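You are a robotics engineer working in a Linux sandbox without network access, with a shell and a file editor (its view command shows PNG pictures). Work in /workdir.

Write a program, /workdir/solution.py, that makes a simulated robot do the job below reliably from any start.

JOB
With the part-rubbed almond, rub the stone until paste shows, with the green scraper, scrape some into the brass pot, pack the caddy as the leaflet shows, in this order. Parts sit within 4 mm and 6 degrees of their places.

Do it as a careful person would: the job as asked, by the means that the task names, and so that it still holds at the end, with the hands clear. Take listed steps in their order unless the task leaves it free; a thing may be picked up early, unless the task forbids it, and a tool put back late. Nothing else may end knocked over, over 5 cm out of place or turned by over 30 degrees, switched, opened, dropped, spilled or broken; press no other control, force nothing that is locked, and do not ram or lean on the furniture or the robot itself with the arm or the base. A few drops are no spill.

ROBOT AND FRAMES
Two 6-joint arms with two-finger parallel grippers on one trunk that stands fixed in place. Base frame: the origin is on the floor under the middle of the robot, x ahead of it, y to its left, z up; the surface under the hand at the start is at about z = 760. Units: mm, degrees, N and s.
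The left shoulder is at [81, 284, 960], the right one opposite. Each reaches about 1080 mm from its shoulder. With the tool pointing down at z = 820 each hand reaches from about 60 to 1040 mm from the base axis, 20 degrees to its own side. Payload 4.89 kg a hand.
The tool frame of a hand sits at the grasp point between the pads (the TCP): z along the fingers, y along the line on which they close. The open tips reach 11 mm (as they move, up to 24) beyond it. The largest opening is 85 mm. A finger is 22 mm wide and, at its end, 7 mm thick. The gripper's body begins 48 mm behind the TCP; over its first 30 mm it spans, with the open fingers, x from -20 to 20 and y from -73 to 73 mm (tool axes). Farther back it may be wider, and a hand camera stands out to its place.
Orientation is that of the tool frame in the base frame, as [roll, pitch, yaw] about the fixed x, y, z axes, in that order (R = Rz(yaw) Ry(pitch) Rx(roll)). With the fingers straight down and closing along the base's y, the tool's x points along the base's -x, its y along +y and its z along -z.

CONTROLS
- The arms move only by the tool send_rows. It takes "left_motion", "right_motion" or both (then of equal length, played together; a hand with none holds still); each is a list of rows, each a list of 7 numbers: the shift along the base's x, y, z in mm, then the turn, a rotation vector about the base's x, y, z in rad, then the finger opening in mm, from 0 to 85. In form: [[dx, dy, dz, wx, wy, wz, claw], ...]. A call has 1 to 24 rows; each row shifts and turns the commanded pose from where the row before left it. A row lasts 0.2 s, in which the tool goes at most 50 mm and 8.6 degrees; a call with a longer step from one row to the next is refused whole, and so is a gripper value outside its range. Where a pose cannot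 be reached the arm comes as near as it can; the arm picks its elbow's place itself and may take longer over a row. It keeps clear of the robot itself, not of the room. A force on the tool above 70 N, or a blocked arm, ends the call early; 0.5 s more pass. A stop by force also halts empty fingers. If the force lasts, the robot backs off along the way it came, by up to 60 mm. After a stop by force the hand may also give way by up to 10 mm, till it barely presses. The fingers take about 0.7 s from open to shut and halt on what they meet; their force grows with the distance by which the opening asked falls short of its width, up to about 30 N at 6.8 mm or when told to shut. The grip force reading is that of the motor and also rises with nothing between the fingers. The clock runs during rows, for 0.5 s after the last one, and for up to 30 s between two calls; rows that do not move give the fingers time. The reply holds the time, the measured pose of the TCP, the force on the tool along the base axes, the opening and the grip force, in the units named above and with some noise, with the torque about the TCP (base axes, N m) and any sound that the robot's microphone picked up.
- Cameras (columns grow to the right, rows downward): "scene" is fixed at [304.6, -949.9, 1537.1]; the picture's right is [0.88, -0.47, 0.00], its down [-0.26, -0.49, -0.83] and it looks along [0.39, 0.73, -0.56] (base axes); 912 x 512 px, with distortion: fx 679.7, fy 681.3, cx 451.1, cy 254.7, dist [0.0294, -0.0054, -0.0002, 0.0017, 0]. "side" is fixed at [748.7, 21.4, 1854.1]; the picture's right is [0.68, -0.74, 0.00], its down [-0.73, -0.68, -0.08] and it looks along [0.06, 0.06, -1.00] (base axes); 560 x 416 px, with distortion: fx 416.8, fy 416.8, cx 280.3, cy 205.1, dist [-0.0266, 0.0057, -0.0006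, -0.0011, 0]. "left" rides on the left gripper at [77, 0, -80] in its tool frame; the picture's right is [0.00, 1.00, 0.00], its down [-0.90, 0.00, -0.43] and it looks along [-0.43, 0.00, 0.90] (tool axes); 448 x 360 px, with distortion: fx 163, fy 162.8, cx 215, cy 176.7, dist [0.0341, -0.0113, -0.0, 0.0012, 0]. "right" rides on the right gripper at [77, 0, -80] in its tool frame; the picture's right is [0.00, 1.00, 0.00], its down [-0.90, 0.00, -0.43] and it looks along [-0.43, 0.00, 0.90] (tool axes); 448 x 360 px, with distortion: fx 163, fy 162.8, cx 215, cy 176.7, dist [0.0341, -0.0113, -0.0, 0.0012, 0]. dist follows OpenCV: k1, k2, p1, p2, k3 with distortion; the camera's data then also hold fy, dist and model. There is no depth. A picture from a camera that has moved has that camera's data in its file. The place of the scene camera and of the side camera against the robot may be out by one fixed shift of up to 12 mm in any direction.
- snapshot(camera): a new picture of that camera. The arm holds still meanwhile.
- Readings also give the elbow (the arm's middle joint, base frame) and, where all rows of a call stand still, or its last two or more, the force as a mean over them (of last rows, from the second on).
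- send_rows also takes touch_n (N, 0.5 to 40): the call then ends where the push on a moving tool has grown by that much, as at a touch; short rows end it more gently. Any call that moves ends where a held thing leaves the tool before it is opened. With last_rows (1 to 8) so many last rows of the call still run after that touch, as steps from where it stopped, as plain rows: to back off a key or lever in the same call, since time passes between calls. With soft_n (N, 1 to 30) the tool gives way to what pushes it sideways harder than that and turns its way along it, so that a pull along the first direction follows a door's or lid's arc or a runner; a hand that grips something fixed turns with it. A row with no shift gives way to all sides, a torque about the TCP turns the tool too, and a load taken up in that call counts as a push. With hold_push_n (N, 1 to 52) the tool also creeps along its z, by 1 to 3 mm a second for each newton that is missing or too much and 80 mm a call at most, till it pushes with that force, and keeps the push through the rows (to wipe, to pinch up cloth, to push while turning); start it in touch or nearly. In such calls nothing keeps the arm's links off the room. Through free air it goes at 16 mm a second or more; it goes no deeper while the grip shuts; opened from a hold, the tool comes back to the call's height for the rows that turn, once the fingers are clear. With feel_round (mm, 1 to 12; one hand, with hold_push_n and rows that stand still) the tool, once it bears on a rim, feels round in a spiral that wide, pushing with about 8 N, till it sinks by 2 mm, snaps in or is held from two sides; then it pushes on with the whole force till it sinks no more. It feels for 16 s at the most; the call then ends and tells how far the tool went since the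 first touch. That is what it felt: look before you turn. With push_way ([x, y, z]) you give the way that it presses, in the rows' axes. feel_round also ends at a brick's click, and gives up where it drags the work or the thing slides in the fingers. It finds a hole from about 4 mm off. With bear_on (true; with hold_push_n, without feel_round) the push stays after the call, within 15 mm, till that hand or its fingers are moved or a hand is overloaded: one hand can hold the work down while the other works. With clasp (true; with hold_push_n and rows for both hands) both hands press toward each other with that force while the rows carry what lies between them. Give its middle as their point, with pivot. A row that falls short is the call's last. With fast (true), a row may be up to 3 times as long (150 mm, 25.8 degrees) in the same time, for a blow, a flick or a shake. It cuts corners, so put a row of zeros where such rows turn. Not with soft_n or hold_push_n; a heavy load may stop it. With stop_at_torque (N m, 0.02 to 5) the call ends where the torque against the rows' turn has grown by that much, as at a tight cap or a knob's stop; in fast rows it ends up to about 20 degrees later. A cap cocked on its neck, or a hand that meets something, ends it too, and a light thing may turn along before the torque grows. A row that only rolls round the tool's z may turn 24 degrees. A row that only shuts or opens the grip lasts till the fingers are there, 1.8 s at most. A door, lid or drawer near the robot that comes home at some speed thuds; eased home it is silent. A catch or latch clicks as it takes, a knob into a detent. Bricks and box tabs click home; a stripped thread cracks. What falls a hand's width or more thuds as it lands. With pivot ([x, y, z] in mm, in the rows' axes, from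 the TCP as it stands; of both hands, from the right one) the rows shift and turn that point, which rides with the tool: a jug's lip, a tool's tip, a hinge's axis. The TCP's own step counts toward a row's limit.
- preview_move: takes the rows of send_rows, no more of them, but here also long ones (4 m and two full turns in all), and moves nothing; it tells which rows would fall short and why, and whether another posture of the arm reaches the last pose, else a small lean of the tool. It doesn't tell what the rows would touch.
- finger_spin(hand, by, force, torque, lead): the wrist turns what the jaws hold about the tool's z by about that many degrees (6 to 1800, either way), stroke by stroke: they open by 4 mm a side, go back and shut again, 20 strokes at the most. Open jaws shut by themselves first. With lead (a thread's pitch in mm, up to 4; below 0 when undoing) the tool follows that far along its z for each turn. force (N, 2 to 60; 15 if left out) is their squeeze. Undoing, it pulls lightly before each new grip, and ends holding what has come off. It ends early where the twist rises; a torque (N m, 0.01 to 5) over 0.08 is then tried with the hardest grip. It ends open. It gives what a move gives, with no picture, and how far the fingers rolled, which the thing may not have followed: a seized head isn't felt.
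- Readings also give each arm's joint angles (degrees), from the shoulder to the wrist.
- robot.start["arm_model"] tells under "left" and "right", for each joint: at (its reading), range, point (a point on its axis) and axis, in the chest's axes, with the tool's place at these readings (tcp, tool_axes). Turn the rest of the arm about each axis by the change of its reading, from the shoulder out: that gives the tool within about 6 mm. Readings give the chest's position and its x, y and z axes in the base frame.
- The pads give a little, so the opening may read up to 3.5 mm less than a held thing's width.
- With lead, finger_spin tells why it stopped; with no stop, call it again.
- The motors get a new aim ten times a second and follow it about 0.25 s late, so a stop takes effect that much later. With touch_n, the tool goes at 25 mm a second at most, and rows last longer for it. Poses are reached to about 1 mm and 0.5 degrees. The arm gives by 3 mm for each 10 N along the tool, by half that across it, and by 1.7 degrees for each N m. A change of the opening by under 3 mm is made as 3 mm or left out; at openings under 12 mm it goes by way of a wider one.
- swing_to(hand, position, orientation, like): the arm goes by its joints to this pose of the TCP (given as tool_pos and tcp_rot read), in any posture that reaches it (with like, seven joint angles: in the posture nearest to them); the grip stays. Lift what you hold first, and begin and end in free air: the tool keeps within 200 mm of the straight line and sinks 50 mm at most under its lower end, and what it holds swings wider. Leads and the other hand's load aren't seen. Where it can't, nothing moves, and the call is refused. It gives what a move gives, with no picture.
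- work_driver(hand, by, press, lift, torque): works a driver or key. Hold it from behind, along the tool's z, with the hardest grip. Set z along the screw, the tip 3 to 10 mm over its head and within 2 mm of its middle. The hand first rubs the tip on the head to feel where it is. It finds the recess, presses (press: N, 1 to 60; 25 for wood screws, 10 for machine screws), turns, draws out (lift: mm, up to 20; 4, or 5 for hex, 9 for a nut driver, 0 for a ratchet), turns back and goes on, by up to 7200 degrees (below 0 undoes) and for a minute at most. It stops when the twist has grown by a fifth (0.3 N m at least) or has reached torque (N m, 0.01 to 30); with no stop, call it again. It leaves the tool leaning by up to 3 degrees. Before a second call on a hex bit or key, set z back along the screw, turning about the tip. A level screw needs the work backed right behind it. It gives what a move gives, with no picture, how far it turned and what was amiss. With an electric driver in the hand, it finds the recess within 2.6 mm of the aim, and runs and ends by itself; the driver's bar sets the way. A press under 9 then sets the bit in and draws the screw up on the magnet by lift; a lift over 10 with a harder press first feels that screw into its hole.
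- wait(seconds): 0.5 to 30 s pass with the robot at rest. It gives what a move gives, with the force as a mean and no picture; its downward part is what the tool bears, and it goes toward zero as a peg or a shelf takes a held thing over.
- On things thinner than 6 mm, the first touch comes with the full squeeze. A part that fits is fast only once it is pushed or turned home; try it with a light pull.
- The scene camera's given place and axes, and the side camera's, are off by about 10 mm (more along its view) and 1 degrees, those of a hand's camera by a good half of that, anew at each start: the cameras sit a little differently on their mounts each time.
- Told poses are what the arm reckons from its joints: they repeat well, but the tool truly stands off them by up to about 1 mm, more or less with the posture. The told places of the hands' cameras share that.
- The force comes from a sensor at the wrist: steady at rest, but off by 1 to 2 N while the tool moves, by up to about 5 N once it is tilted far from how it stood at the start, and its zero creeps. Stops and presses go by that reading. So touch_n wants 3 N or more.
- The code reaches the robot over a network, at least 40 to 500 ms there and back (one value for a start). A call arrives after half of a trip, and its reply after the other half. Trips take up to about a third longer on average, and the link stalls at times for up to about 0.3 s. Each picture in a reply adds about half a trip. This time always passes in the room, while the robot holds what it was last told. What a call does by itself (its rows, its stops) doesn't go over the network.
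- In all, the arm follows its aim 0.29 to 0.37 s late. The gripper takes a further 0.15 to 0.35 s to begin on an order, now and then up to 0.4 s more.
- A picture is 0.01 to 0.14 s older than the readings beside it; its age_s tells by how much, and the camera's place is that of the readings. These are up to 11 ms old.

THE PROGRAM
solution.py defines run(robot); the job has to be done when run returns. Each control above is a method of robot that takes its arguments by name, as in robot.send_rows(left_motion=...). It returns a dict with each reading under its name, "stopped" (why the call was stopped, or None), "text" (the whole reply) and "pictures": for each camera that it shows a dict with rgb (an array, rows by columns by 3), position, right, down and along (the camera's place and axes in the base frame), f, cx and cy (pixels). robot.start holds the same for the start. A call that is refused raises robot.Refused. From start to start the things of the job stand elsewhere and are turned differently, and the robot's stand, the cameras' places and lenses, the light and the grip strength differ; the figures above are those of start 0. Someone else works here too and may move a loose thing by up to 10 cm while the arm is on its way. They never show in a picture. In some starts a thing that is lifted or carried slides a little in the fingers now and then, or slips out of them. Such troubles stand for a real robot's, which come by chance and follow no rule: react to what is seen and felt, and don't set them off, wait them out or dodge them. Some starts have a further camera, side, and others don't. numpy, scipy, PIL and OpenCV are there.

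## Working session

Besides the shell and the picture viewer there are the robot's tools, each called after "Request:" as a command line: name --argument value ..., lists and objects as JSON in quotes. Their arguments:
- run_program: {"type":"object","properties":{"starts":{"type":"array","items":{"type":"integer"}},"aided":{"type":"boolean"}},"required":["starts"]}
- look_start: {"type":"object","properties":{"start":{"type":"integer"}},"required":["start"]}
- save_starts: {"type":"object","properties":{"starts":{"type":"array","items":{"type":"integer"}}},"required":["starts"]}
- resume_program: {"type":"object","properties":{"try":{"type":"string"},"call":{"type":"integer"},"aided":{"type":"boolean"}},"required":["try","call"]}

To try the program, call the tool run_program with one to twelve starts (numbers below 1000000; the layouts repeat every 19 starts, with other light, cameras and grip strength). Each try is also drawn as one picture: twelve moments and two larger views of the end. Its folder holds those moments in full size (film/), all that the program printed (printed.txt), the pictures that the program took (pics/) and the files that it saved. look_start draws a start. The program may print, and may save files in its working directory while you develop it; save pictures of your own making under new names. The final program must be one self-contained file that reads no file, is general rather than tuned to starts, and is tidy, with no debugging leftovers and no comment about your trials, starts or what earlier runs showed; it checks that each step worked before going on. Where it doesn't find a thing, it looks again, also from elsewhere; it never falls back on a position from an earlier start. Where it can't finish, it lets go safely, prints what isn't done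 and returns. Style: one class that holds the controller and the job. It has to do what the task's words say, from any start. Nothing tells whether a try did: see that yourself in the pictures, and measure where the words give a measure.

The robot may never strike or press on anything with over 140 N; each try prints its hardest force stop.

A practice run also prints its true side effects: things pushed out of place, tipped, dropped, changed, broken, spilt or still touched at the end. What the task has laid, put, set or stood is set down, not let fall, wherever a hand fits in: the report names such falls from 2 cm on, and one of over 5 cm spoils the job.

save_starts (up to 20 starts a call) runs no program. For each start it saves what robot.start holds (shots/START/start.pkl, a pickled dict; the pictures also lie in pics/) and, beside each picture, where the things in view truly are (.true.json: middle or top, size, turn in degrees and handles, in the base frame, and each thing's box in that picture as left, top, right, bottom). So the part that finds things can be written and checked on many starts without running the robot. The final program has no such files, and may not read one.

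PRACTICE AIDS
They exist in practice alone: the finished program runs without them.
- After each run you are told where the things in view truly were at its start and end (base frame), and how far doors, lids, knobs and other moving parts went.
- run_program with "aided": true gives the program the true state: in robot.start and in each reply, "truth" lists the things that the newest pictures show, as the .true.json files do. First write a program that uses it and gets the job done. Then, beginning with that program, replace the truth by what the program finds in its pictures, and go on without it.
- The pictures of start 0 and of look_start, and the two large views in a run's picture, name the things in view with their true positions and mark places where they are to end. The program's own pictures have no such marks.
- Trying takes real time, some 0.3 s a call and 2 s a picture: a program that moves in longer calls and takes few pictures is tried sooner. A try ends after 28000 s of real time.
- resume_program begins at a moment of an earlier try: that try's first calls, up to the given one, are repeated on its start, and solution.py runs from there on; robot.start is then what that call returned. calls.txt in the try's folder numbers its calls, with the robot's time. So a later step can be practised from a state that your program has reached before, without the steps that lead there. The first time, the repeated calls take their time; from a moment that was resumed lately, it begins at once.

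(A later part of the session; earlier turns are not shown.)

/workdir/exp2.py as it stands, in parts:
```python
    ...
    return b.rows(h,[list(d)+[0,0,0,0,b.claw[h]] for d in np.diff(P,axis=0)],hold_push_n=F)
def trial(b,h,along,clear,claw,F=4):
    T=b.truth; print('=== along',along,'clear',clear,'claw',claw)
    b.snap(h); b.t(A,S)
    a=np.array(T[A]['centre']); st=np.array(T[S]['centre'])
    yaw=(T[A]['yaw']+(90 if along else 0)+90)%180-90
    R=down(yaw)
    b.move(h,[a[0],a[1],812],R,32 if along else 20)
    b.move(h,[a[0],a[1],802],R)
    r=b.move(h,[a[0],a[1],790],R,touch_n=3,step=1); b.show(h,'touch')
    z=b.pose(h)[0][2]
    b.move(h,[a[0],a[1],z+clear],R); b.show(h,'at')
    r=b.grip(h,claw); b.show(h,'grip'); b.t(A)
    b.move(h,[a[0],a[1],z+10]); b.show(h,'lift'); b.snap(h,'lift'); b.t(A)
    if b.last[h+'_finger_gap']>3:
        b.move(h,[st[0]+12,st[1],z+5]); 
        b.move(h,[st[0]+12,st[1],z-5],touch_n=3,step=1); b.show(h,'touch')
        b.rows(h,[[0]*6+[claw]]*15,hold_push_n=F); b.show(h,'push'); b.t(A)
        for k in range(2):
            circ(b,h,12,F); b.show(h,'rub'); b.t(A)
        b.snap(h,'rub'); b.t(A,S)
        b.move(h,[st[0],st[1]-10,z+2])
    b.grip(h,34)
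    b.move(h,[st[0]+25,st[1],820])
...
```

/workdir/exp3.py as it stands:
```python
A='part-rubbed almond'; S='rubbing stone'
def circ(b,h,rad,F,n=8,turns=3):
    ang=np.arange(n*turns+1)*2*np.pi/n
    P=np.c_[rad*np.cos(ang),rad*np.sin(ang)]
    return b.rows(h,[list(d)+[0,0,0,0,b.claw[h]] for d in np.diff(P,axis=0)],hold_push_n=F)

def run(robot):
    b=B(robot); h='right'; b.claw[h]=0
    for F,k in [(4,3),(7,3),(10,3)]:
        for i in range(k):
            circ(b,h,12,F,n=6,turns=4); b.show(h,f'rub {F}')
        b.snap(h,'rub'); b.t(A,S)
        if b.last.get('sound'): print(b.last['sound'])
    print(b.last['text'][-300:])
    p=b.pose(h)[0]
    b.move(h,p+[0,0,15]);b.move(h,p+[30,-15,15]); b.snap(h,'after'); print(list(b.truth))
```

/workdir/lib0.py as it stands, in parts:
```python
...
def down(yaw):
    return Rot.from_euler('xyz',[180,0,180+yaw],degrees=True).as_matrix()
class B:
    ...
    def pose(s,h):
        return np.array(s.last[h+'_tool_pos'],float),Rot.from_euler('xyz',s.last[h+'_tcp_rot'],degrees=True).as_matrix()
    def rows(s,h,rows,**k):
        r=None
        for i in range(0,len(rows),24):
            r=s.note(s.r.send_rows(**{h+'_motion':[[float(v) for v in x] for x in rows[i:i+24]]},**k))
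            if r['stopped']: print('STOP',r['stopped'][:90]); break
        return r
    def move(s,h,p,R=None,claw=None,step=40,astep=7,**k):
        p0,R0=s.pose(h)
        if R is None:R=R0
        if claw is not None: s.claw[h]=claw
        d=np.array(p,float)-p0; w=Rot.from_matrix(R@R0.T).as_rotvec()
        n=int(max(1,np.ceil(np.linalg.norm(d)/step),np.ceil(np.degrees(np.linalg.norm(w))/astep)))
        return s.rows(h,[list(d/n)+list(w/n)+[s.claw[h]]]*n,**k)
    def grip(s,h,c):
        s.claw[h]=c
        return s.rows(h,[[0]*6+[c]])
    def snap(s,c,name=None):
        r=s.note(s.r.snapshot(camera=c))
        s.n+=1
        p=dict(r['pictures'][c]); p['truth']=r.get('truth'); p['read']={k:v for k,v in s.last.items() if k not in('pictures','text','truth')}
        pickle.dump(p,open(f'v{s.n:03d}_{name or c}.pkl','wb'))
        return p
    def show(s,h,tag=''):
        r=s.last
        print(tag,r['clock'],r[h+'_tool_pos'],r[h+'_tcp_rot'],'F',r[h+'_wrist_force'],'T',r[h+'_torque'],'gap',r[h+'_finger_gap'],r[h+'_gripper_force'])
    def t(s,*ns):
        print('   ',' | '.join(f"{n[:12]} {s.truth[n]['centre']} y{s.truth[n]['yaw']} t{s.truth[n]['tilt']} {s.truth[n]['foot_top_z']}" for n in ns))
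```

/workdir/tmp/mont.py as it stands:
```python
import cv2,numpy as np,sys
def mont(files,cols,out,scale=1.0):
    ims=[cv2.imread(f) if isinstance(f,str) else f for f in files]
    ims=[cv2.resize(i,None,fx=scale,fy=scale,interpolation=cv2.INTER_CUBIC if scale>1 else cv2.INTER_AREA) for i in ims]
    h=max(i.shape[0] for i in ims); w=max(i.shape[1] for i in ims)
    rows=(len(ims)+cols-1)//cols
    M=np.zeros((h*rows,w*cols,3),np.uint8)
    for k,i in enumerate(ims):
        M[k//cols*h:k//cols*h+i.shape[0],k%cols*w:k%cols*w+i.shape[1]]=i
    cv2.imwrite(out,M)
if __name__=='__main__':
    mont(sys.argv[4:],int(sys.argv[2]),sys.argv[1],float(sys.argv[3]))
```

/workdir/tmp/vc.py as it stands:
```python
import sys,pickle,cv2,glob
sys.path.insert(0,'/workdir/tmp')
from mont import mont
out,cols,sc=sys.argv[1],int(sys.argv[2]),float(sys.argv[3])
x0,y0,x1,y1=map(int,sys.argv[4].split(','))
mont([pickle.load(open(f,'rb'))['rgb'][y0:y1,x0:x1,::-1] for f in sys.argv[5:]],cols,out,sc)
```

View /workdir/tmp/a.png

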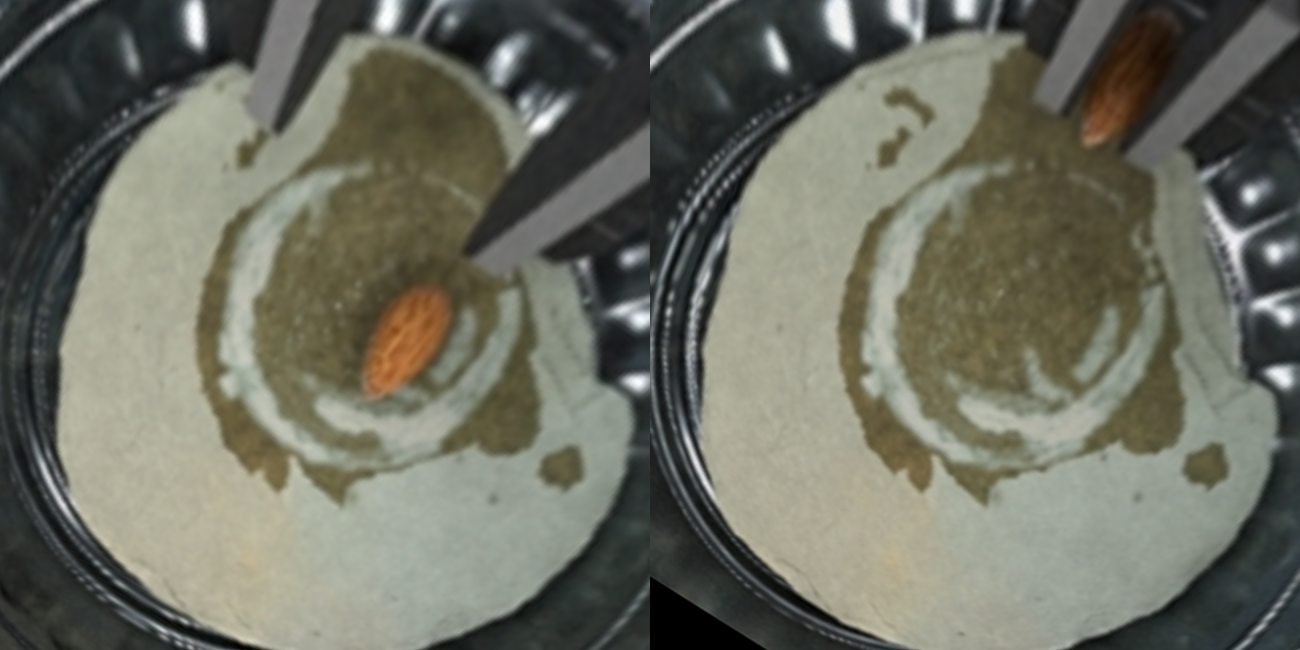

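View /workdir/runs/007_start17/film.png

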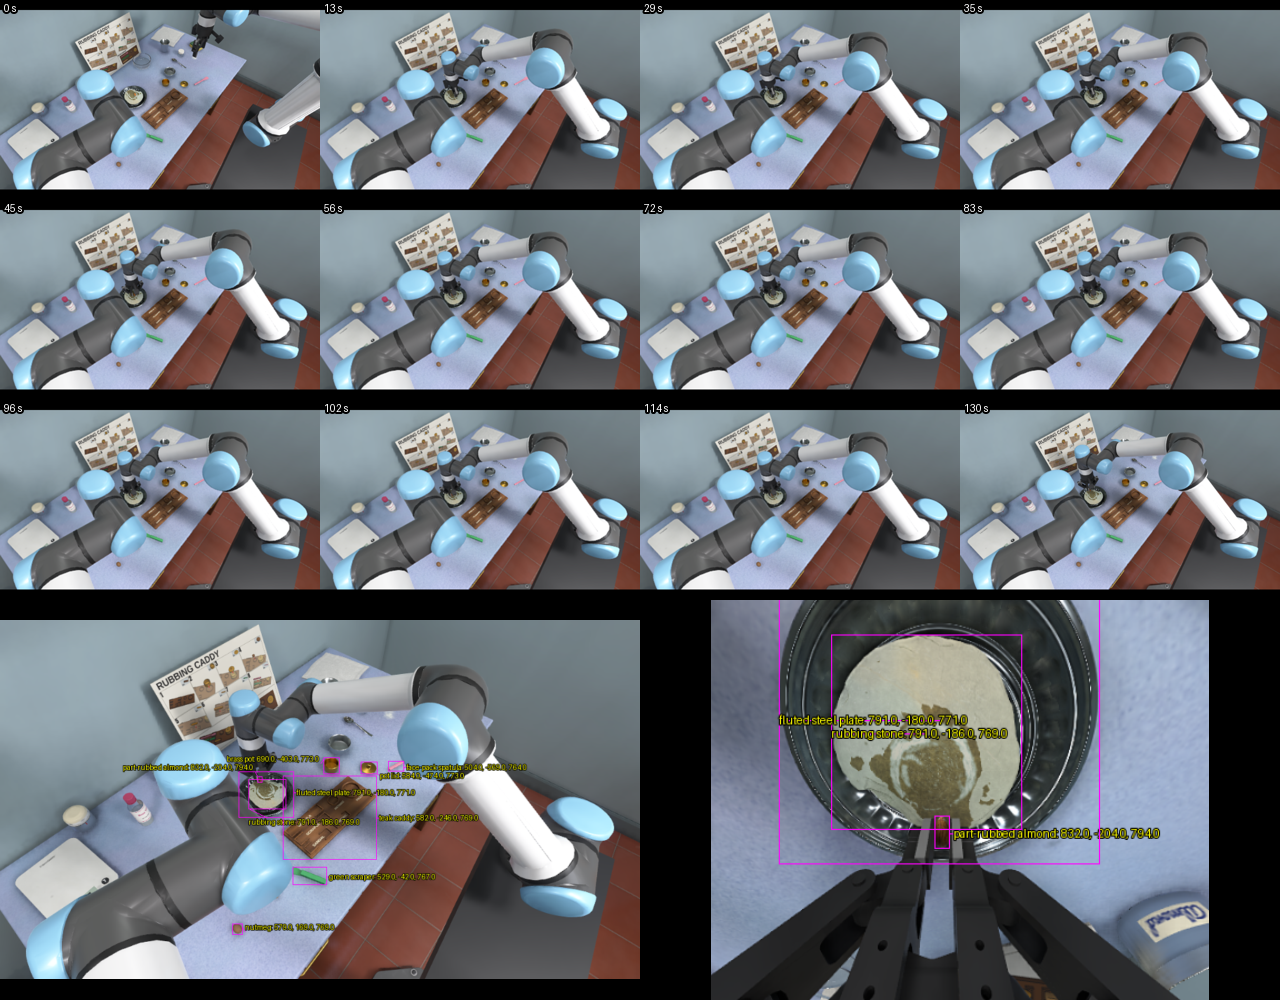

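```bash
cd /workdir; python3 - <<'E'
s=open('exp2.py').read()
s=s[:s.index('def trial')]+'''
def tilt(R,deg): return R@Rot.from_euler('y',deg,degrees=True).as_matrix()
def run(robot):
    b=B(robot); h='right'; T=b.truth
    a=np.array(T[A]['centre']); st=np.array(T[S]['centre'])
    yaw=(T[A]['yaw']+90)%180-90; u=np.array([np.cos(np.radians(yaw)),np.sin(np.radians(yaw)),0])
    R=down(yaw); g=a+u*6
    b.move(h,[g[0],g[1],815],R,20)
    b.move(h,[g[0],g[1],802],R)
    r=b.move(h,[g[0],g[1],790],R,touch_n=3,step=1); b.show(h,'touch')
    r=b.grip(h,0); b.show(h,'grip')
    b.move(h,[g[0],g[1],815]); b.snap(h,'lift'); b.t(A)
    R2=tilt(R,-25); print(R2[:,2])
    c=np.array([st[0]+5,st[1]-8,775.3])
    low=R2@np.array([17,0,24.3])
    b.move(h,c-low+[0,0,6],R2); b.show(h,'tilted'); print('corner touches at',775.3-(R2@np.array([11,0,24.3]))[2])
    b.move(h,c-low+[0,0,-6],R2,touch_n=3,step=1); b.show(h,'touch'); b.t(A)
    b.rows(h,[[7,0,0,0,0,0,0]]*3,hold_push_n=4,push_way=[0,0,-1])
    for F,n in [(4,12),(4,6),(7,8),(7,6)]:
        ang=np.arange(25)*2*np.pi/n
        P=21*np.c_[np.cos(ang),np.sin(ang)]
        for k in range(2):
            b.rows(h,[list(d)+[0,0,0,0,0] for d in np.diff(P,axis=0)],hold_push_n=F,push_way=[0,0,-1]); b.show(h,f'rub {F}'); b.t(A,S)
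        b.snap(h,'rub')
    p=b.pose(h)[0]
    b.move(h,p+[0,0,15]);b.move(h,p+[30,-15,25],R); b.snap(h,'after'); print(list(b.truth))
'''
open('exp3.py','w').write(s)
E
cat lib0.py exp3.py > solution.py
```

```text
(no output)
```

Request:
run_program --starts '[17]' --aided true

```text
start 17: the program ran to its end; ended at 71 s after 24 calls; force stops 0; side effects: none; picture: runs/008_start17/film.png
truly, at the start (base frame, mm): part-rubbed almond middle [789.0, -202.0, 779.0], turned 149.0 degrees; rubbing stone middle [791.0, -188.0, 769.0], turned -89.0 degrees; green scraper middle [529.0, -42.0, 767.0], turned 14.0 degrees; brass pot middle [690.0, -403.0, 773.0], turned -92.0 degrees; teak caddy middle [582.0, -246.0, 769.0], turned -97.0 degrees; face-pack spatula middle [504.0, -569.0, 764.0], turned -110.0 degrees; sandalwood stick middle [592.0, 52.0, 768.0], turned 8.0 degrees; turmeric root middle [601.0, 101.0, 767.0], turned -5.0 degrees; nutmeg middle [579.0, 169.0, 769.0], turned -4.0 degrees; pot lid middle [584.0, -474.0, 773.0], turned -89.0 degrees; almond middle [713.0, 121.0, 764.0], turned 26.0 degrees; small steel bowl middle [720.0, -497.0, 775.0], turned -94.0 degrees; almond middle [737.0, 36.0, 768.0], turned 101.0 degrees; almond middle [699.0, -26.0, 764.0], turned -54.0 degrees; wide steel bowl middle [753.0, 32.0, 776.0], turned -94.0 degrees; almond middle [757.0, 47.0, 768.0], turned 76.0 degrees
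truly, at the end (base frame, mm): part-rubbed almond middle [846.0, -211.0, 808.0], turned 149.0 degrees; rubbing stone middle [791.0, -187.0, 769.0], turned -88.0 degrees; green scraper middle [529.0, -42.0, 767.0], turned 14.0 degrees; brass pot middle [690.0, -403.0, 773.0], turned -92.0 degrees; teak caddy middle [582.0, -246.0, 769.0], turned -97.0 degrees; face-pack spatula middle [504.0, -569.0, 764.0], turned -110.0 degrees; sandalwood stick middle [592.0, 52.0, 768.0], turned 8.0 degrees; turmeric root middle [601.0, 101.0, 767.0], turned -5.0 degrees; nutmeg middle [579.0, 169.0, 769.0], turned -4.0 degrees; pot lid middle [584.0, -474.0, 773.0], turned -89.0 degrees; fluted steel plate middle [791.0, -180.0, 771.0], turned -88.0 degrees; almond middle [699.0, -26.0, 764.0], turned -54.0 degrees; glass bowl middle [938.0, -457.0, 788.0], turned -81.0 degrees; almond middle [752.0, 18.0, 768.0], turned -74.0 degrees; almond middle [773.0, 30.0, 768.0], turned -89.0 degrees; wide steel bowl middle [753.0, 32.0, 776.0], turned -94.0 degrees
 0.13, -0.02] gap 11.7 34.6
corner touches at 801.9720801041383
STOP stopped in row 12 (right hand): the force on the tool changed by as much as was asked; the
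touch 15.6 [800.1, -199.0, 802.9] [-179.9, 25.2, 149.3] F [0.3, -0.1, 1.0] T [0.05, 0.12, 0.01] gap 11.7 34.3
    part-rubbed  [802.0, -201.0, 782.0] y150.0 t23 [774.0, 790.0]
rub 4 23.1 [821.5, -198.9, 801.7] [-179.8, 25.2, 149.2] F [0.2, -0.8, 3.2] T [0.02, 0.06, 0.0] gap 11.7 33.6
    part-rubbed  [823.0, -200.0, 781.0] y149.0 t17 [774.0, 788.0] | rubbing ston [791.0, -188.0, 769.0] y-89.0 t0 [762.0, 775.0]
rub 4 29.0 [821.4, -199.3, 801.6] [-179.8, 25.2, 149.2] F [0.3, -0.9, 4.0] T [0.05, 0.12, 0.0] gap 11.7 33.5
    part-rubbed  [823.0, -201.0, 781.0] y149.0 t17 [774.0, 788.0] | rubbing ston [791.0, -187.0, 769.0] y-89.0 t0 [762.0, 775.0]
rub 4 35.6 [821.2, -198.7, 801.7] [-179.8, 25.2, 149.2] F [0.1, -0.6, 3.1] T [-0.01, 0.02, 0.0] gap 11.7 33.9
    part-rubbed  [823.0, -200.0, 781.0] y149.0 t17 [774.0, 788.0] | rubbing ston [791.0, -187.0, 769.0] y-88.0 t0 [762.0, 775.0]
rub 4 41.4 [821.1, -199.0, 801.6] [-179.8, 25.2, 149.2] F [0.1, -1.2, 4.4] T [0.07, 0.06, 0.01] gap 11.7 33.3
    part-rubbed  [823.0, -201.0, 781.0] y149.0 t17 [774.0, 788.0] | rubbing ston [791.0, -187.0, 769.0] y-88.0 t0 [762.0, 775.0]
rub 7 47.9 [821.5, -199.3, 801.6] [-179.9, 25.3, 149.2] F [-0.1, -2.3, 7.3] T [0.08, 0.09, 0.03] gap 11.7 33.6
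    part-rubbed  [823.0, -201.0, 781.0] y149.0 t17 [774.0, 788.0] | rubbing ston [791.0, -187.0, 769.0] y-88.0 t0 [762.0, 775.0]
rub 7 53.7 [821.4, -198.6, 801.6] [-179.9, 25.3, 149.2] F [-0.3, -1.4, 6.0] T [0.01, 0.08, 0.0] gap 11.7 33.8
    part-rubbed  [823.0, -200.0, 781.0] y149.0 t17 [774.0, 788.0] | rubbing ston [791.0, -187.0, 769.0] y-88.0 t0 [762.0, 775.0]
rub 7 60.1 [821.4, -199.2, 801.6] [-179.9, 25.2, 149.2] F [-0.2, -1.2, 5.0] T [-0.02, 0.02, -0.01] gap 11.7 34.0
    part-rubbed  [823.0, -201.0, 781.0] y149.0 t17 [774.0, 788.0] | rubbing ston [791.0, -187.0, 769.0] y-88.0 t0 [762.0, 775.0]
rub 7 66.0 [821.8, -199.3, 801.6] [-179.9, 25.2, 149.2] F [-0.6, -1.4, 5.4] T [0.02, -0.01, 0.01] gap 11.7 34.0
    part-rubbed  [824.0, -201.0, 781.0] y149.0 t17 [774.0, 788.0] | rubbing ston [791.0, -187.0, 769.0] y-88.0 t0 [762.0, 775.0]
['part-rubbed almond', 'rubbing stone', 'green scraper', 'brass pot', 'teak caddy', 'face-pack spatula', 'sandalwood stick', 'turmeric root', 'nutmeg', 'pot lid', 'almond', 'small steel bowl', 'wide steel bowl', 'fluted steel plate', 'glass bowl']
```

```bash
cd /workdir; d=$(ls -d runs/* | tail -1); head -12 $d/printed.txt; python3 tmp/vc.py tmp/a.png 3 2 115,110,315,290 $d/v*.pkl
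```

```text
STOP stopped in row 7 (right hand): the force on the tool changed by as much as was asked; the 
touch 6.8 [794.6, -205.8, 799.2] [-179.9, 0.3, 148.6] F [-0.1, -0.4, 0.5] T [0.04, -0.03, -0.01] gap 19.5 0.0
grip 8.6 [794.6, -205.8, 799.4] [-179.9, 0.3, 148.6] F [0.2, -0.4, 0.2] T [0.06, 0.01, -0.01] gap 11.7 33.6
    part-rubbed  [787.0, -202.0, 795.0] y150.0 t0 [791.0, 798.0]
[ 0.36225455 -0.2176645  -0.90630779]
tilted 12.3 [800.5, -198.8, 810.6] [179.9, 24.8, 149.1] F [0.4, 0.2, 0.9] T [0.02, 0.13, -0.02] gap 11.7 34.6
corner touches at 801.9720801041383
STOP stopped in row 12 (right hand): the force on the tool changed by as much as was asked; the
touch 15.6 [800.1, -199.0, 802.9] [-179.9, 25.2, 149.3] F [0.3, -0.1, 1.0] T [0.05, 0.12, 0.01] gap 11.7 34.3
    part-rubbed  [802.0, -201.0, 782.0] y150.0 t23 [774.0, 790.0]
rub 4 23.1 [821.5, -198.9, 801.7] [-179.8, 25.2, 149.2] F [0.2, -0.8, 3.2] T [0.02, 0.06, 0.0] gap 11.7 33.6
    part-rubbed  [823.0, -200.0, 781.0] y149.0 t17 [774.0, 788.0] | rubbing ston [791.0, -188.0, 769.0] y-89.0 t0 [762.0, 775.0]
```

View /workdir/tmp/a.png

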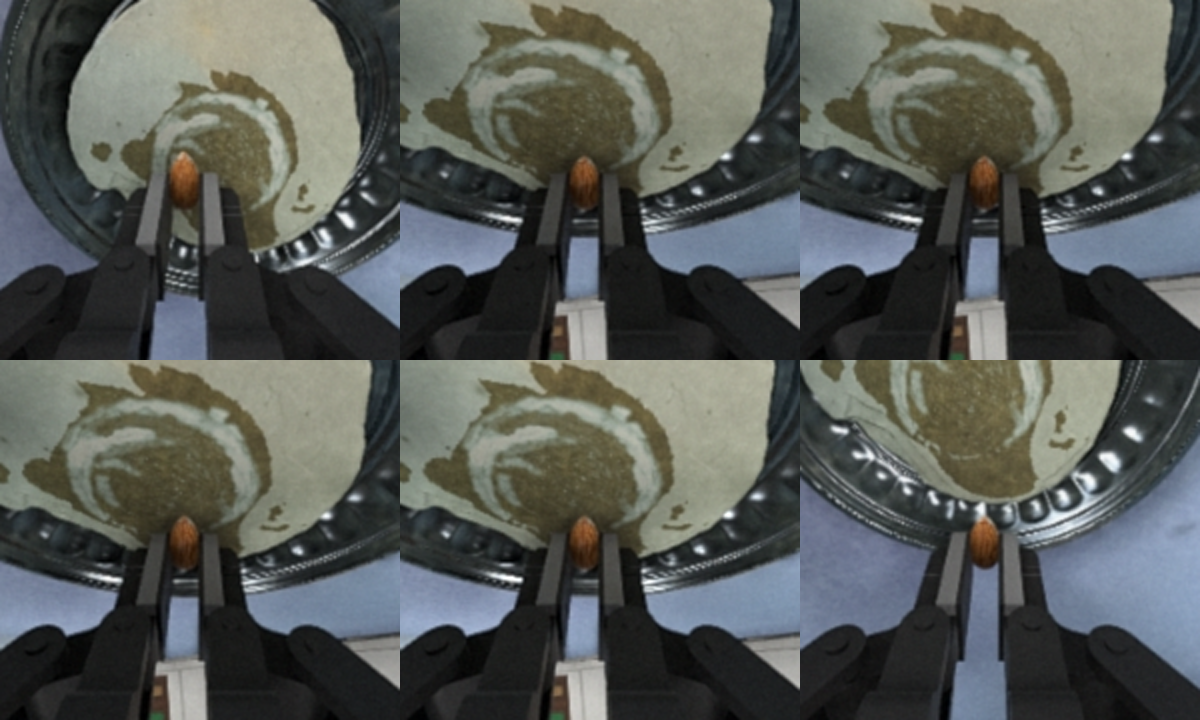

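```bash
cd /workdir; python3 - <<'E'
s=open('exp2.py').read()
s=s[:s.index('def trial')]+'''
def run(robot):
    b=B(robot); h='right'; T=b.truth
    a=np.array(T[A]['centre']); st=np.array(T[S]['centre'])
    yaw=(T[A]['yaw']+90)%180-90; u=np.array([np.cos(np.radians(yaw)),np.sin(np.radians(yaw)),0])
    R=down(yaw); g=a
    b.move(h,[g[0],g[1],818],R,8)
    b.move(h,[g[0],g[1],808],R)
    r=b.move(h,[g[0],g[1],790],R,touch_n=3,step=1); b.show(h,'touch'); b.t(A)
    c=8
    b.rows(h,[[0,0,0,0,0,0,c]]*3+[[0,-2,0,0,0,0,c]]*2,hold_push_n=4); b.show(h,'push'); b.t(A)
    for F,n in [(4,12),(4,8),(7,8),(7,6)]:
        ang=np.arange(25)*2*np.pi/n-np.pi/2
        P=15*np.c_[np.cos(ang),np.sin(ang)]
        for k in range(2):
            b.rows(h,[list(d)+[0,0,0,0,c] for d in np.diff(P,axis=0)],hold_push_n=F); b.show(h,f'rub {F}'); b.t(A,S)
        b.snap(h,'rub')
    p=b.pose(h)[0]
    b.move(h,p+[0,0,15]);b.move(h,p+[40,-15,25],R,60); b.snap(h,'after'); print(list(b.truth))
'''
open('exp3.py','w').write(s)
E
cat lib0.py exp3.py > solution.py
```

```text
(no output)
```

Request:
run_program --starts '[17]' --aided true

```text
start 17: the program ran to its end; ended at 64 s after 19 calls; force stops 0; side effects: none; picture: runs/009_start17/film.png
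truly, at the start (base frame, mm): part-rubbed almond middle [789.0, -202.0, 779.0], turned 149.0 degrees; rubbing stone middle [791.0, -188.0, 769.0], turned -89.0 degrees; green scraper middle [529.0, -42.0, 767.0], turned 14.0 degrees; brass pot middle [690.0, -403.0, 773.0], turned -92.0 degrees; teak caddy middle [582.0, -246.0, 769.0], turned -97.0 degrees; face-pack spatula middle [504.0, -569.0, 764.0], turned -110.0 degrees; sandalwood stick middle [592.0, 52.0, 768.0], turned 8.0 degrees; turmeric root middle [601.0, 101.0, 767.0], turned -5.0 degrees; nutmeg middle [579.0, 169.0, 769.0], turned -4.0 degrees; pot lid middle [584.0, -474.0, 773.0], turned -89.0 degrees; almond middle [713.0, 121.0, 764.0], turned 26.0 degrees; small steel bowl middle [720.0, -497.0, 775.0], turned -94.0 degrees; almond middle [737.0, 36.0, 768.0], turned 101.0 degrees; almond middle [699.0, -26.0, 764.0], turned -54.0 degrees; wide steel bowl middle [753.0, 32.0, 776.0], turned -94.0 degrees; almond middle [757.0, 47.0, 768.0], turned 76.0 degrees
truly, at the end (base frame, mm): part-rubbed almond middle [813.0, -214.0, 779.0], turned 156.0 degrees; rubbing stone middle [792.0, -194.0, 769.0], turned -74.0 degrees; green scraper middle [529.0, -42.0, 767.0], turned 14.0 degrees; brass pot middle [690.0, -403.0, 773.0], turned -92.0 degrees; teak caddy middle [582.0, -246.0, 769.0], turned -97.0 degrees; face-pack spatula middle [504.0, -569.0, 764.0], turned -110.0 degrees; sandalwood stick middle [592.0, 52.0, 768.0], turned 8.0 degrees; turmeric root middle [601.0, 101.0, 767.0], turned -5.0 degrees; nutmeg middle [579.0, 169.0, 769.0], turned -4.0 degrees; pot lid middle [584.0, -474.0, 773.0], turned -89.0 degrees; fluted steel plate middle [795.0, -181.0, 771.0], turned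 -87.0 degrees; almond middle [699.0, -26.0, 764.0], turned -54.0 degrees; almond middle [752.0, 18.0, 768.0], turned -74.0 degrees; almond middle [773.0, 30.0, 768.0], turned -89.0 degrees; glass bowl middle [938.0, -457.0, 788.0], turned -81.0 degrees; wide steel bowl middle [753.0, 32.0, 776.0], turned -94.0 degrees
s much as was asked; the 
touch 8.8 [789.9, -201.3, 805.6] [179.9, 0.2, 148.6] F [0.0, -0.6, 4.5] T [0.05, 0.06, 0.01] gap 2.0 0.0
    part-rubbed  [789.0, -201.0, 779.0] y149.0 t0 [775.0, 783.0]
push 10.8 [789.7, -204.1, 803.7] [179.8, 0.2, 148.6] F [-0.3, 1.5, 2.5] T [0.02, -0.03, 0.0] gap 7.4 0.9
    part-rubbed  [789.0, -204.0, 779.0] y149.0 t2 [775.0, 783.0]
rub 4 16.7 [789.8, -205.3, 800.5] [179.9, 0.2, 148.6] F [-0.7, 0.0, 0.4] T [0.0, -0.11, 0.01] gap 7.4 0.9
    part-rubbed  [804.0, -214.0, 779.0] y152.0 t0 [776.0, 783.0] | rubbing ston [792.0, -187.0, 769.0] y-88.0 t0 [763.0, 775.0]
rub 4 22.5 [789.1, -204.9, 799.1] [179.9, 0.0, 148.6] F [-2.2, 1.0, 2.6] T [-0.03, 0.01, 0.01] gap 7.4 0.1
    part-rubbed  [813.0, -218.0, 779.0] y153.0 t0 [775.0, 782.0] | rubbing ston [792.0, -197.0, 769.0] y-77.0 t0 [762.0, 775.0]
rub 4 29.0 [788.6, -204.3, 799.4] [-179.9, 0.0, 148.7] F [-2.5, 1.0, 3.8] T [0.04, -0.03, 0.03] gap 7.0 0.1
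    part-rubbed  [813.0, -216.0, 779.0] y154.0 t0 [775.0, 782.0] | rubbing ston [792.0, -196.0, 769.0] y-75.0 t0 [762.0, 775.0]
rub 4 35.0 [788.8, -204.6, 799.4] [-179.9, -0.1, 148.7] F [-2.7, 1.9, 3.6] T [-0.02, -0.06, 0.03] gap 7.0 0.1
    part-rubbed  [814.0, -215.0, 779.0] y156.0 t0 [775.0, 782.0] | rubbing ston [792.0, -195.0, 769.0] y-74.0 t0 [762.0, 775.0]
rub 7 41.5 [788.7, -204.0, 799.3] [-179.9, -0.1, 148.7] F [-4.6, 1.6, 8.4] T [0.1, -0.02, 0.02] gap 7.0 0.1
    part-rubbed  [812.0, -215.0, 779.0] y156.0 t0 [775.0, 782.0] | rubbing ston [791.0, -195.0, 769.0] y-74.0 t0 [762.0, 775.0]
rub 7 47.4 [788.6, -204.3, 799.3] [-179.9, -0.1, 148.8] F [-4.6, 2.5, 7.8] T [0.02, 0.0, 0.03] gap 7.0 0.1
    part-rubbed  [813.0, -215.0, 779.0] y156.0 t0 [775.0, 782.0] | rubbing ston [791.0, -195.0, 769.0] y-74.0 t0 [762.0, 775.0]
rub 7 53.8 [788.8, -203.9, 799.3] [-179.9, -0.1, 148.7] F [-4.3, 2.4, 7.8] T [0.07, 0.03, 0.02] gap 7.4 0.6
    part-rubbed  [813.0, -214.0, 779.0] y157.0 t0 [775.0, 782.0] | rubbing ston [791.0, -194.0, 769.0] y-73.0 t0 [762.0, 775.0]
rub 7 59.6 [788.4, -203.9, 799.3] [-179.9, -0.1, 148.7] F [-4.4, 2.0, 8.5] T [0.09, 0.06, 0.03] gap 7.4 0.4
    part-rubbed  [813.0, -214.0, 779.0] y156.0 t0 [775.0, 782.0] | rubbing ston [791.0, -194.0, 769.0] y-74.0 t0 [762.0, 775.0]
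['part-rubbed almond', 'rubbing stone', 'green scraper', 'brass pot', 'teak caddy', 'face-pack spatula', 'sandalwood stick', 'turmeric root', 'nutmeg', 'pot lid', 'almond', 'small steel bowl', 'wide steel bowl', 'fluted steel plate', 'glass bowl']
```

```bash
cd /workdir; d=$(ls -d runs/* | tail -1); head -6 $d/printed.txt; python3 tmp/vc.py tmp/a.png 3 2 115,110,315,290 $d/v*.pkl
```

```text
STOP stopped in row 8 (right hand): the force on the tool changed by as much as was asked; the 
touch 8.8 [789.9, -201.3, 805.6] [179.9, 0.2, 148.6] F [0.0, -0.6, 4.5] T [0.05, 0.06, 0.01] gap 2.0 0.0
    part-rubbed  [789.0, -201.0, 779.0] y149.0 t0 [775.0, 783.0]
push 10.8 [789.7, -204.1, 803.7] [179.8, 0.2, 148.6] F [-0.3, 1.5, 2.5] T [0.02, -0.03, 0.0] gap 7.4 0.9
    part-rubbed  [789.0, -204.0, 779.0] y149.0 t2 [775.0, 783.0]
rub 4 16.7 [789.8, -205.3, 800.5] [179.9, 0.2, 148.6] F [-0.7, 0.0, 0.4] T [0.0, -0.11, 0.01] gap 7.4 0.9
```

View /workdir/tmp/a.png

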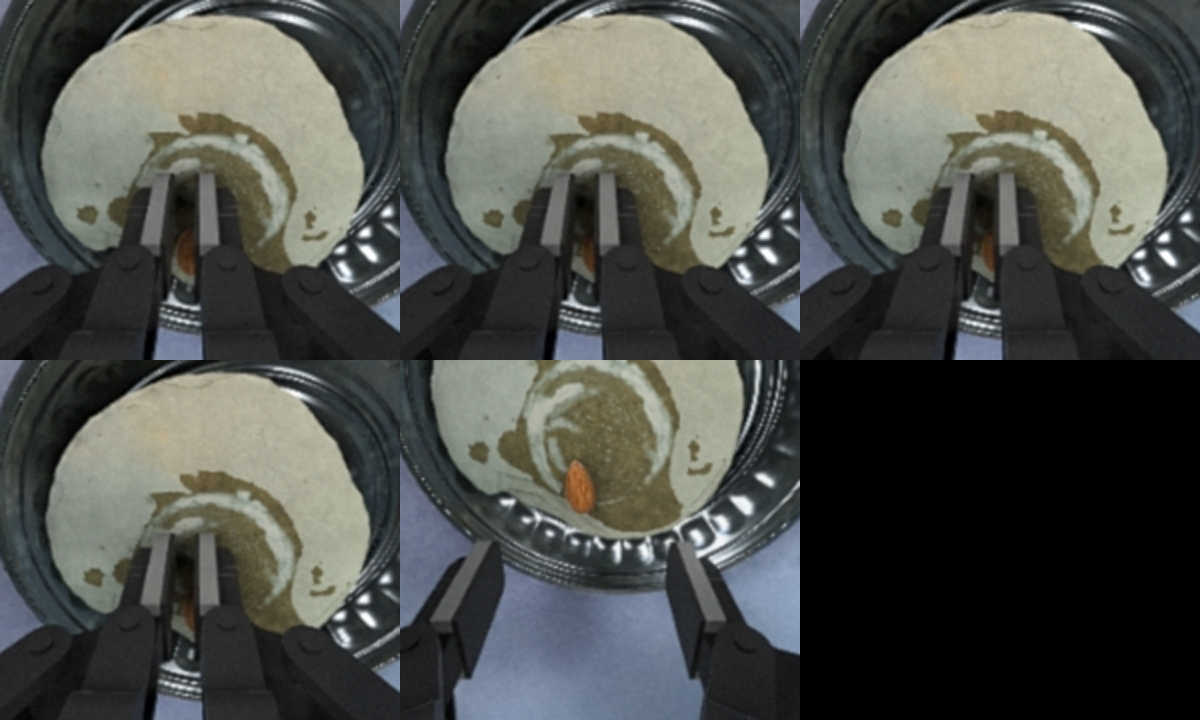

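```bash
cd /workdir; python3 - <<'E'
s=open('exp2.py').read()
s=s[:s.index('def trial')]+'''
def run(robot):
    b=B(robot); h='right'; T=b.truth; keys=set(robot.start)
    a=np.array(T[A]['centre']); st=np.array(T[S]['centre'])
    yaw=(T[A]['yaw']+90)%180-90; u=np.array([np.cos(np.radians(yaw)),np.sin(np.radians(yaw)),0])
    R=down(yaw); g=a+u*2
    b.move(h,[g[0],g[1],815],R,20)
    b.move(h,[g[0],g[1],802],R)
    r=b.move(h,[g[0],g[1],790],R,touch_n=3,step=1); b.show(h,'touch')
    z=b.pose(h)[0][2]
    for i in range(6):
        b.move(h,[g[0],g[1],z+0.9],R); b.show(h,'at')
        if abs(b.pose(h)[0][2]-z-0.9)<0.16: break
    r=b.grip(h,0); b.show(h,'grip'); b.t(A)
    b.move(h,[g[0],g[1],805]); b.t(A)
    b.move(h,[st[0]-25,st[1],803])
    b.move(h,[st[0]-25,st[1],790],touch_n=3,step=1); b.show(h,'touch')
    for F,step in [(2,12.5),(5,12.5),(5,25),(12,12.5),(20,12.5)]:
        n=int(50/step)
        rows=([[step,0,0,0,0,0,0]]*n+[[-step,0,0,0,0,0,0]]*n)*(12//n)
        for k in range(2):
            r=b.rows(h,rows,hold_push_n=F); b.show(h,f'rub {F}')
            if set(r)-keys: print(set(r)-keys); keys|=set(r)
        b.snap(h,'rub'); b.t(A,S)
    p=b.pose(h)[0]
    b.move(h,p+[0,0,15]);b.move(h,p+[70,-25,25],R); b.snap(h,'after'); print(list(b.truth))
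'''
open('exp3.py','w').write(s)
E
cat lib0.py exp3.py > solution.py
```

```text
(no output)
```

Request:
run_program --starts '[17]' --aided true

```text
start 17: the program ran to its end; ended at 82 s after 27 calls; force stops 0; side effects: none; picture: runs/010_start17/film.png
truly, at the start (base frame, mm): part-rubbed almond middle [789.0, -202.0, 779.0], turned 149.0 degrees; rubbing stone middle [791.0, -188.0, 769.0], turned -89.0 degrees; green scraper middle [529.0, -42.0, 767.0], turned 14.0 degrees; brass pot middle [690.0, -403.0, 773.0], turned -92.0 degrees; teak caddy middle [582.0, -246.0, 769.0], turned -97.0 degrees; face-pack spatula middle [504.0, -569.0, 764.0], turned -110.0 degrees; sandalwood stick middle [592.0, 52.0, 768.0], turned 8.0 degrees; turmeric root middle [601.0, 101.0, 767.0], turned -5.0 degrees; nutmeg middle [579.0, 169.0, 769.0], turned -4.0 degrees; pot lid middle [584.0, -474.0, 773.0], turned -89.0 degrees; almond middle [713.0, 121.0, 764.0], turned 26.0 degrees; small steel bowl middle [720.0, -497.0, 775.0], turned -94.0 degrees; almond middle [737.0, 36.0, 768.0], turned 101.0 degrees; almond middle [699.0, -26.0, 764.0], turned -54.0 degrees; wide steel bowl middle [753.0, 32.0, 776.0], turned -94.0 degrees; almond middle [757.0, 47.0, 768.0], turned 76.0 degrees
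truly, at the end (base frame, mm): part-rubbed almond middle [839.0, -213.0, 806.0], turned 150.0 degrees; rubbing stone middle [770.0, -187.0, 769.0], turned -88.0 degrees; green scraper middle [529.0, -42.0, 767.0], turned 14.0 degrees; brass pot middle [690.0, -403.0, 773.0], turned -92.0 degrees; teak caddy middle [582.0, -246.0, 769.0], turned -97.0 degrees; face-pack spatula middle [504.0, -569.0, 764.0], turned -110.0 degrees; sandalwood stick middle [592.0, 52.0, 768.0], turned 8.0 degrees; turmeric root middle [601.0, 101.0, 767.0], turned -5.0 degrees; nutmeg middle [579.0, 169.0, 769.0], turned -4.0 degrees; pot lid middle [584.0, -474.0, 773.0], turned -89.0 degrees; fluted steel plate middle [756.0, -181.0, 771.0], turned -89.0 degrees; almond middle [699.0, -26.0, 764.0], turned -54.0 degrees; almond middle [752.0, 18.0, 768.0], turned -74.0 degrees; almond middle [773.0, 30.0, 768.0], turned -89.0 degrees; wide steel bowl middle [753.0, 32.0, 776.0], turned -94.0 degrees; glass bowl middle [938.0, -457.0, 788.0], turned -81.0 degrees
0
grip 12.4 [791.2, -202.3, 801.2] [179.9, -0.2, 149.0] F [-1.0, 0.2, 3.6] T [-0.04, -0.02, 0.01] gap 10.5 33.8
    part-rubbed  [789.0, -202.0, 781.0] y148.0 t25 [774.0, 788.0]
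    part-rubbed  [789.0, -203.0, 783.0] y148.0 t25 [776.0, 790.0]
STOP stopped in row 6 (right hand): the force on the tool changed by as much as was asked; the 
touch 17.0 [766.0, -187.8, 801.2] [-179.7, -0.2, 149.1] F [-0.1, -0.2, 0.6] T [0.05, -0.02, 0.01] gap 10.5 33.7
rub 2 22.8 [765.9, -187.4, 799.2] [-179.7, -0.2, 149.1] F [0.7, -0.2, -0.3] T [0.05, 0.1, 0.02] gap 10.1 33.9
{"right joints allow a turn about the tool's z of"}
rub 2 28.8 [766.0, -187.7, 799.1] [-179.8, -0.1, 149.1] F [0.6, -0.2, 1.4] T [0.04, -0.01, 0.01] gap 10.1 34.3
    part-rubbed  [764.0, -188.0, 780.0] y149.0 t33 [774.0, 787.0] | rubbing ston [808.0, -187.0, 769.0] y-87.0 t0 [762.0, 775.0]
rub 5 35.2 [766.3, -187.6, 799.2] [-179.9, 0.0, 149.0] F [1.2, -0.3, 4.7] T [0.01, -0.05, -0.02] gap 10.1 34.0
rub 5 41.0 [765.9, -187.8, 799.2] [-179.8, -0.1, 149.1] F [1.5, 0.0, 2.3] T [0.03, 0.05, -0.01] gap 10.1 33.9
    part-rubbed  [764.0, -188.0, 780.0] y149.0 t33 [774.0, 787.0] | rubbing ston [808.0, -187.0, 769.0] y-87.0 t0 [762.0, 775.0]
rub 5 47.5 [766.2, -187.4, 799.2] [-179.9, -0.1, 149.0] F [0.9, -0.5, 3.0] T [0.09, -0.04, -0.01] gap 10.1 33.9
rub 5 53.4 [766.6, -187.5, 799.2] [-179.9, 0.0, 149.0] F [1.0, -0.1, 4.7] T [0.07, -0.07, 0.0] gap 10.1 33.9
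    part-rubbed  [765.0, -187.0, 780.0] y149.0 t33 [774.0, 787.0] | rubbing ston [808.0, -187.0, 769.0] y-87.0 t0 [762.0, 775.0]
rub 12 59.9 [767.8, -187.7, 799.3] [180.0, 0.1, 149.0] F [2.5, -0.1, 9.9] T [0.01, -0.03, -0.02] gap 10.1 34.3
rub 12 65.8 [768.0, -187.7, 799.3] [180.0, 0.1, 149.0] F [2.9, 0.1, 12.1] T [0.05, -0.06, 0.0] gap 10.1 33.8
    part-rubbed  [766.0, -187.0, 780.0] y149.0 t33 [774.0, 787.0] | rubbing ston [807.0, -186.0, 769.0] y-87.0 t0 [762.0, 775.0]
rub 20 72.3 [770.2, -187.9, 799.1] [179.8, 0.3, 149.0] F [9.1, 0.2, 18.6] T [0.03, 0.02, -0.02] gap 10.1 33.7
rub 20 78.1 [770.4, -187.6, 799.1] [179.8, 0.3, 149.0] F [9.1, -0.5, 18.8] T [0.11, 0.0, -0.03] gap 10.1 34.0
    part-rubbed  [769.0, -187.0, 780.0] y150.0 t34 [774.0, 787.0] | rubbing ston [770.0, -187.0, 769.0] y-88.0 t0 [762.0, 775.0]
['part-rubbed almond', 'rubbing stone', 'green scraper', 'brass pot', 'teak caddy', 'face-pack spatula', 'sandalwood stick', 'turmeric root', 'nutmeg', 'pot lid', 'almond', 'small steel bowl', 'wide steel bowl', 'fluted steel plate', 'glass bowl']
```

```bash
cd /workdir; d=$(ls -d runs/* | tail -1); head -12 $d/printed.txt; python3 tmp/vc.py tmp/a.png 3 2 115,110,315,290 $d/v*.pkl
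```

```text
STOP stopped in row 5 (right hand): the force on the tool changed by as much as was asked; the 
touch 8.2 [791.3, -202.1, 799.2] [-179.9, 0.3, 149.0] F [-0.7, 0.1, 0.7] T [-0.03, -0.11, 0.01] gap 19.5 0.0
at 9.4 [790.2, -203.1, 800.3] [179.9, -0.2, 149.0] F [0.1, -0.4, 0.1] T [0.05, 0.03, 0.01] gap 19.9 0.1
at 10.7 [790.3, -203.2, 800.2] [179.9, -0.2, 149.0] F [0.1, -0.3, 0.2] T [0.03, 0.03, 0.01] gap 19.9 0.0
grip 12.4 [791.2, -202.3, 801.2] [179.9, -0.2, 149.0] F [-1.0, 0.2, 3.6] T [-0.04, -0.02, 0.01] gap 10.5 33.8
    part-rubbed  [789.0, -202.0, 781.0] y148.0 t25 [774.0, 788.0]
    part-rubbed  [789.0, -203.0, 783.0] y148.0 t25 [776.0, 790.0]
STOP stopped in row 6 (right hand): the force on the tool changed by as much as was asked; the 
touch 17.0 [766.0, -187.8, 801.2] [-179.7, -0.2, 149.1] F [-0.1, -0.2, 0.6] T [0.05, -0.02, 0.01] gap 10.5 33.7
rub 2 22.8 [765.9, -187.4, 799.2] [-179.7, -0.2, 149.1] F [0.7, -0.2, -0.3] T [0.05, 0.1, 0.02] gap 10.1 33.9
{"right joints allow a turn about the tool's z of"}
rub 2 28.8 [766.0, -187.7, 799.1] [-179.8, -0.1, 149.1] F [0.6, -0.2, 1.4] T [0.04, -0.01, 0.01] gap 10.1 34.3
```

View /workdir/tmp/a.png

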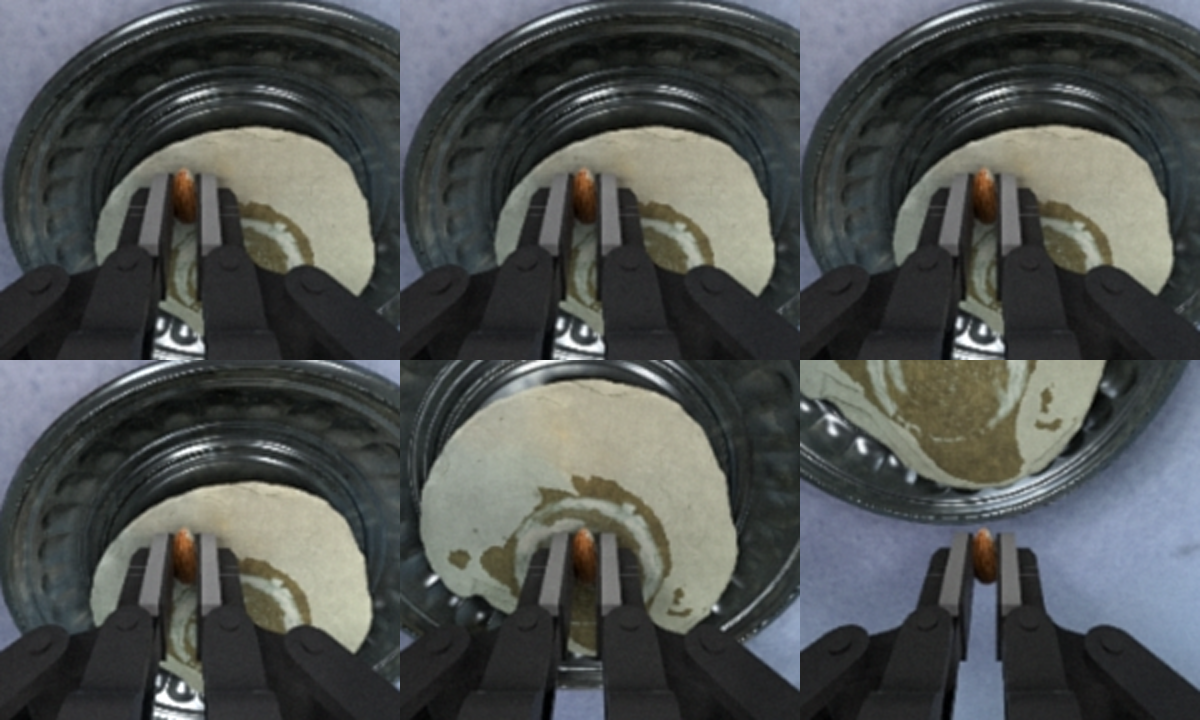

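```bash
cd /workdir; python3 - <<'E'
s=open('exp2.py').read()
s=s[:s.index('def trial')]+'''
def run(robot):
    b=B(robot); h='right'; b.claw[h]=0
    b.rows(h,[[3,-2,0,0,0,0,0]]*4,hold_push_n=4)
    for j in range(5):
        for i in range(5):
            circ(b,h,20,4+j,n=12,turns=2)
        b.show(h,f'rub {j}')
        b.snap(h,'rub'); b.t(A,S)
    p=b.pose(h)[0]
    b.move(h,p+[0,0,15]);b.move(h,p+[30,-15,15]); b.snap(h,'after'); print(list(b.truth))
'''
open('exp3.py','w').write(s)
E
cat lib0.py exp3.py > solution.py
```

```text
(no output)
```

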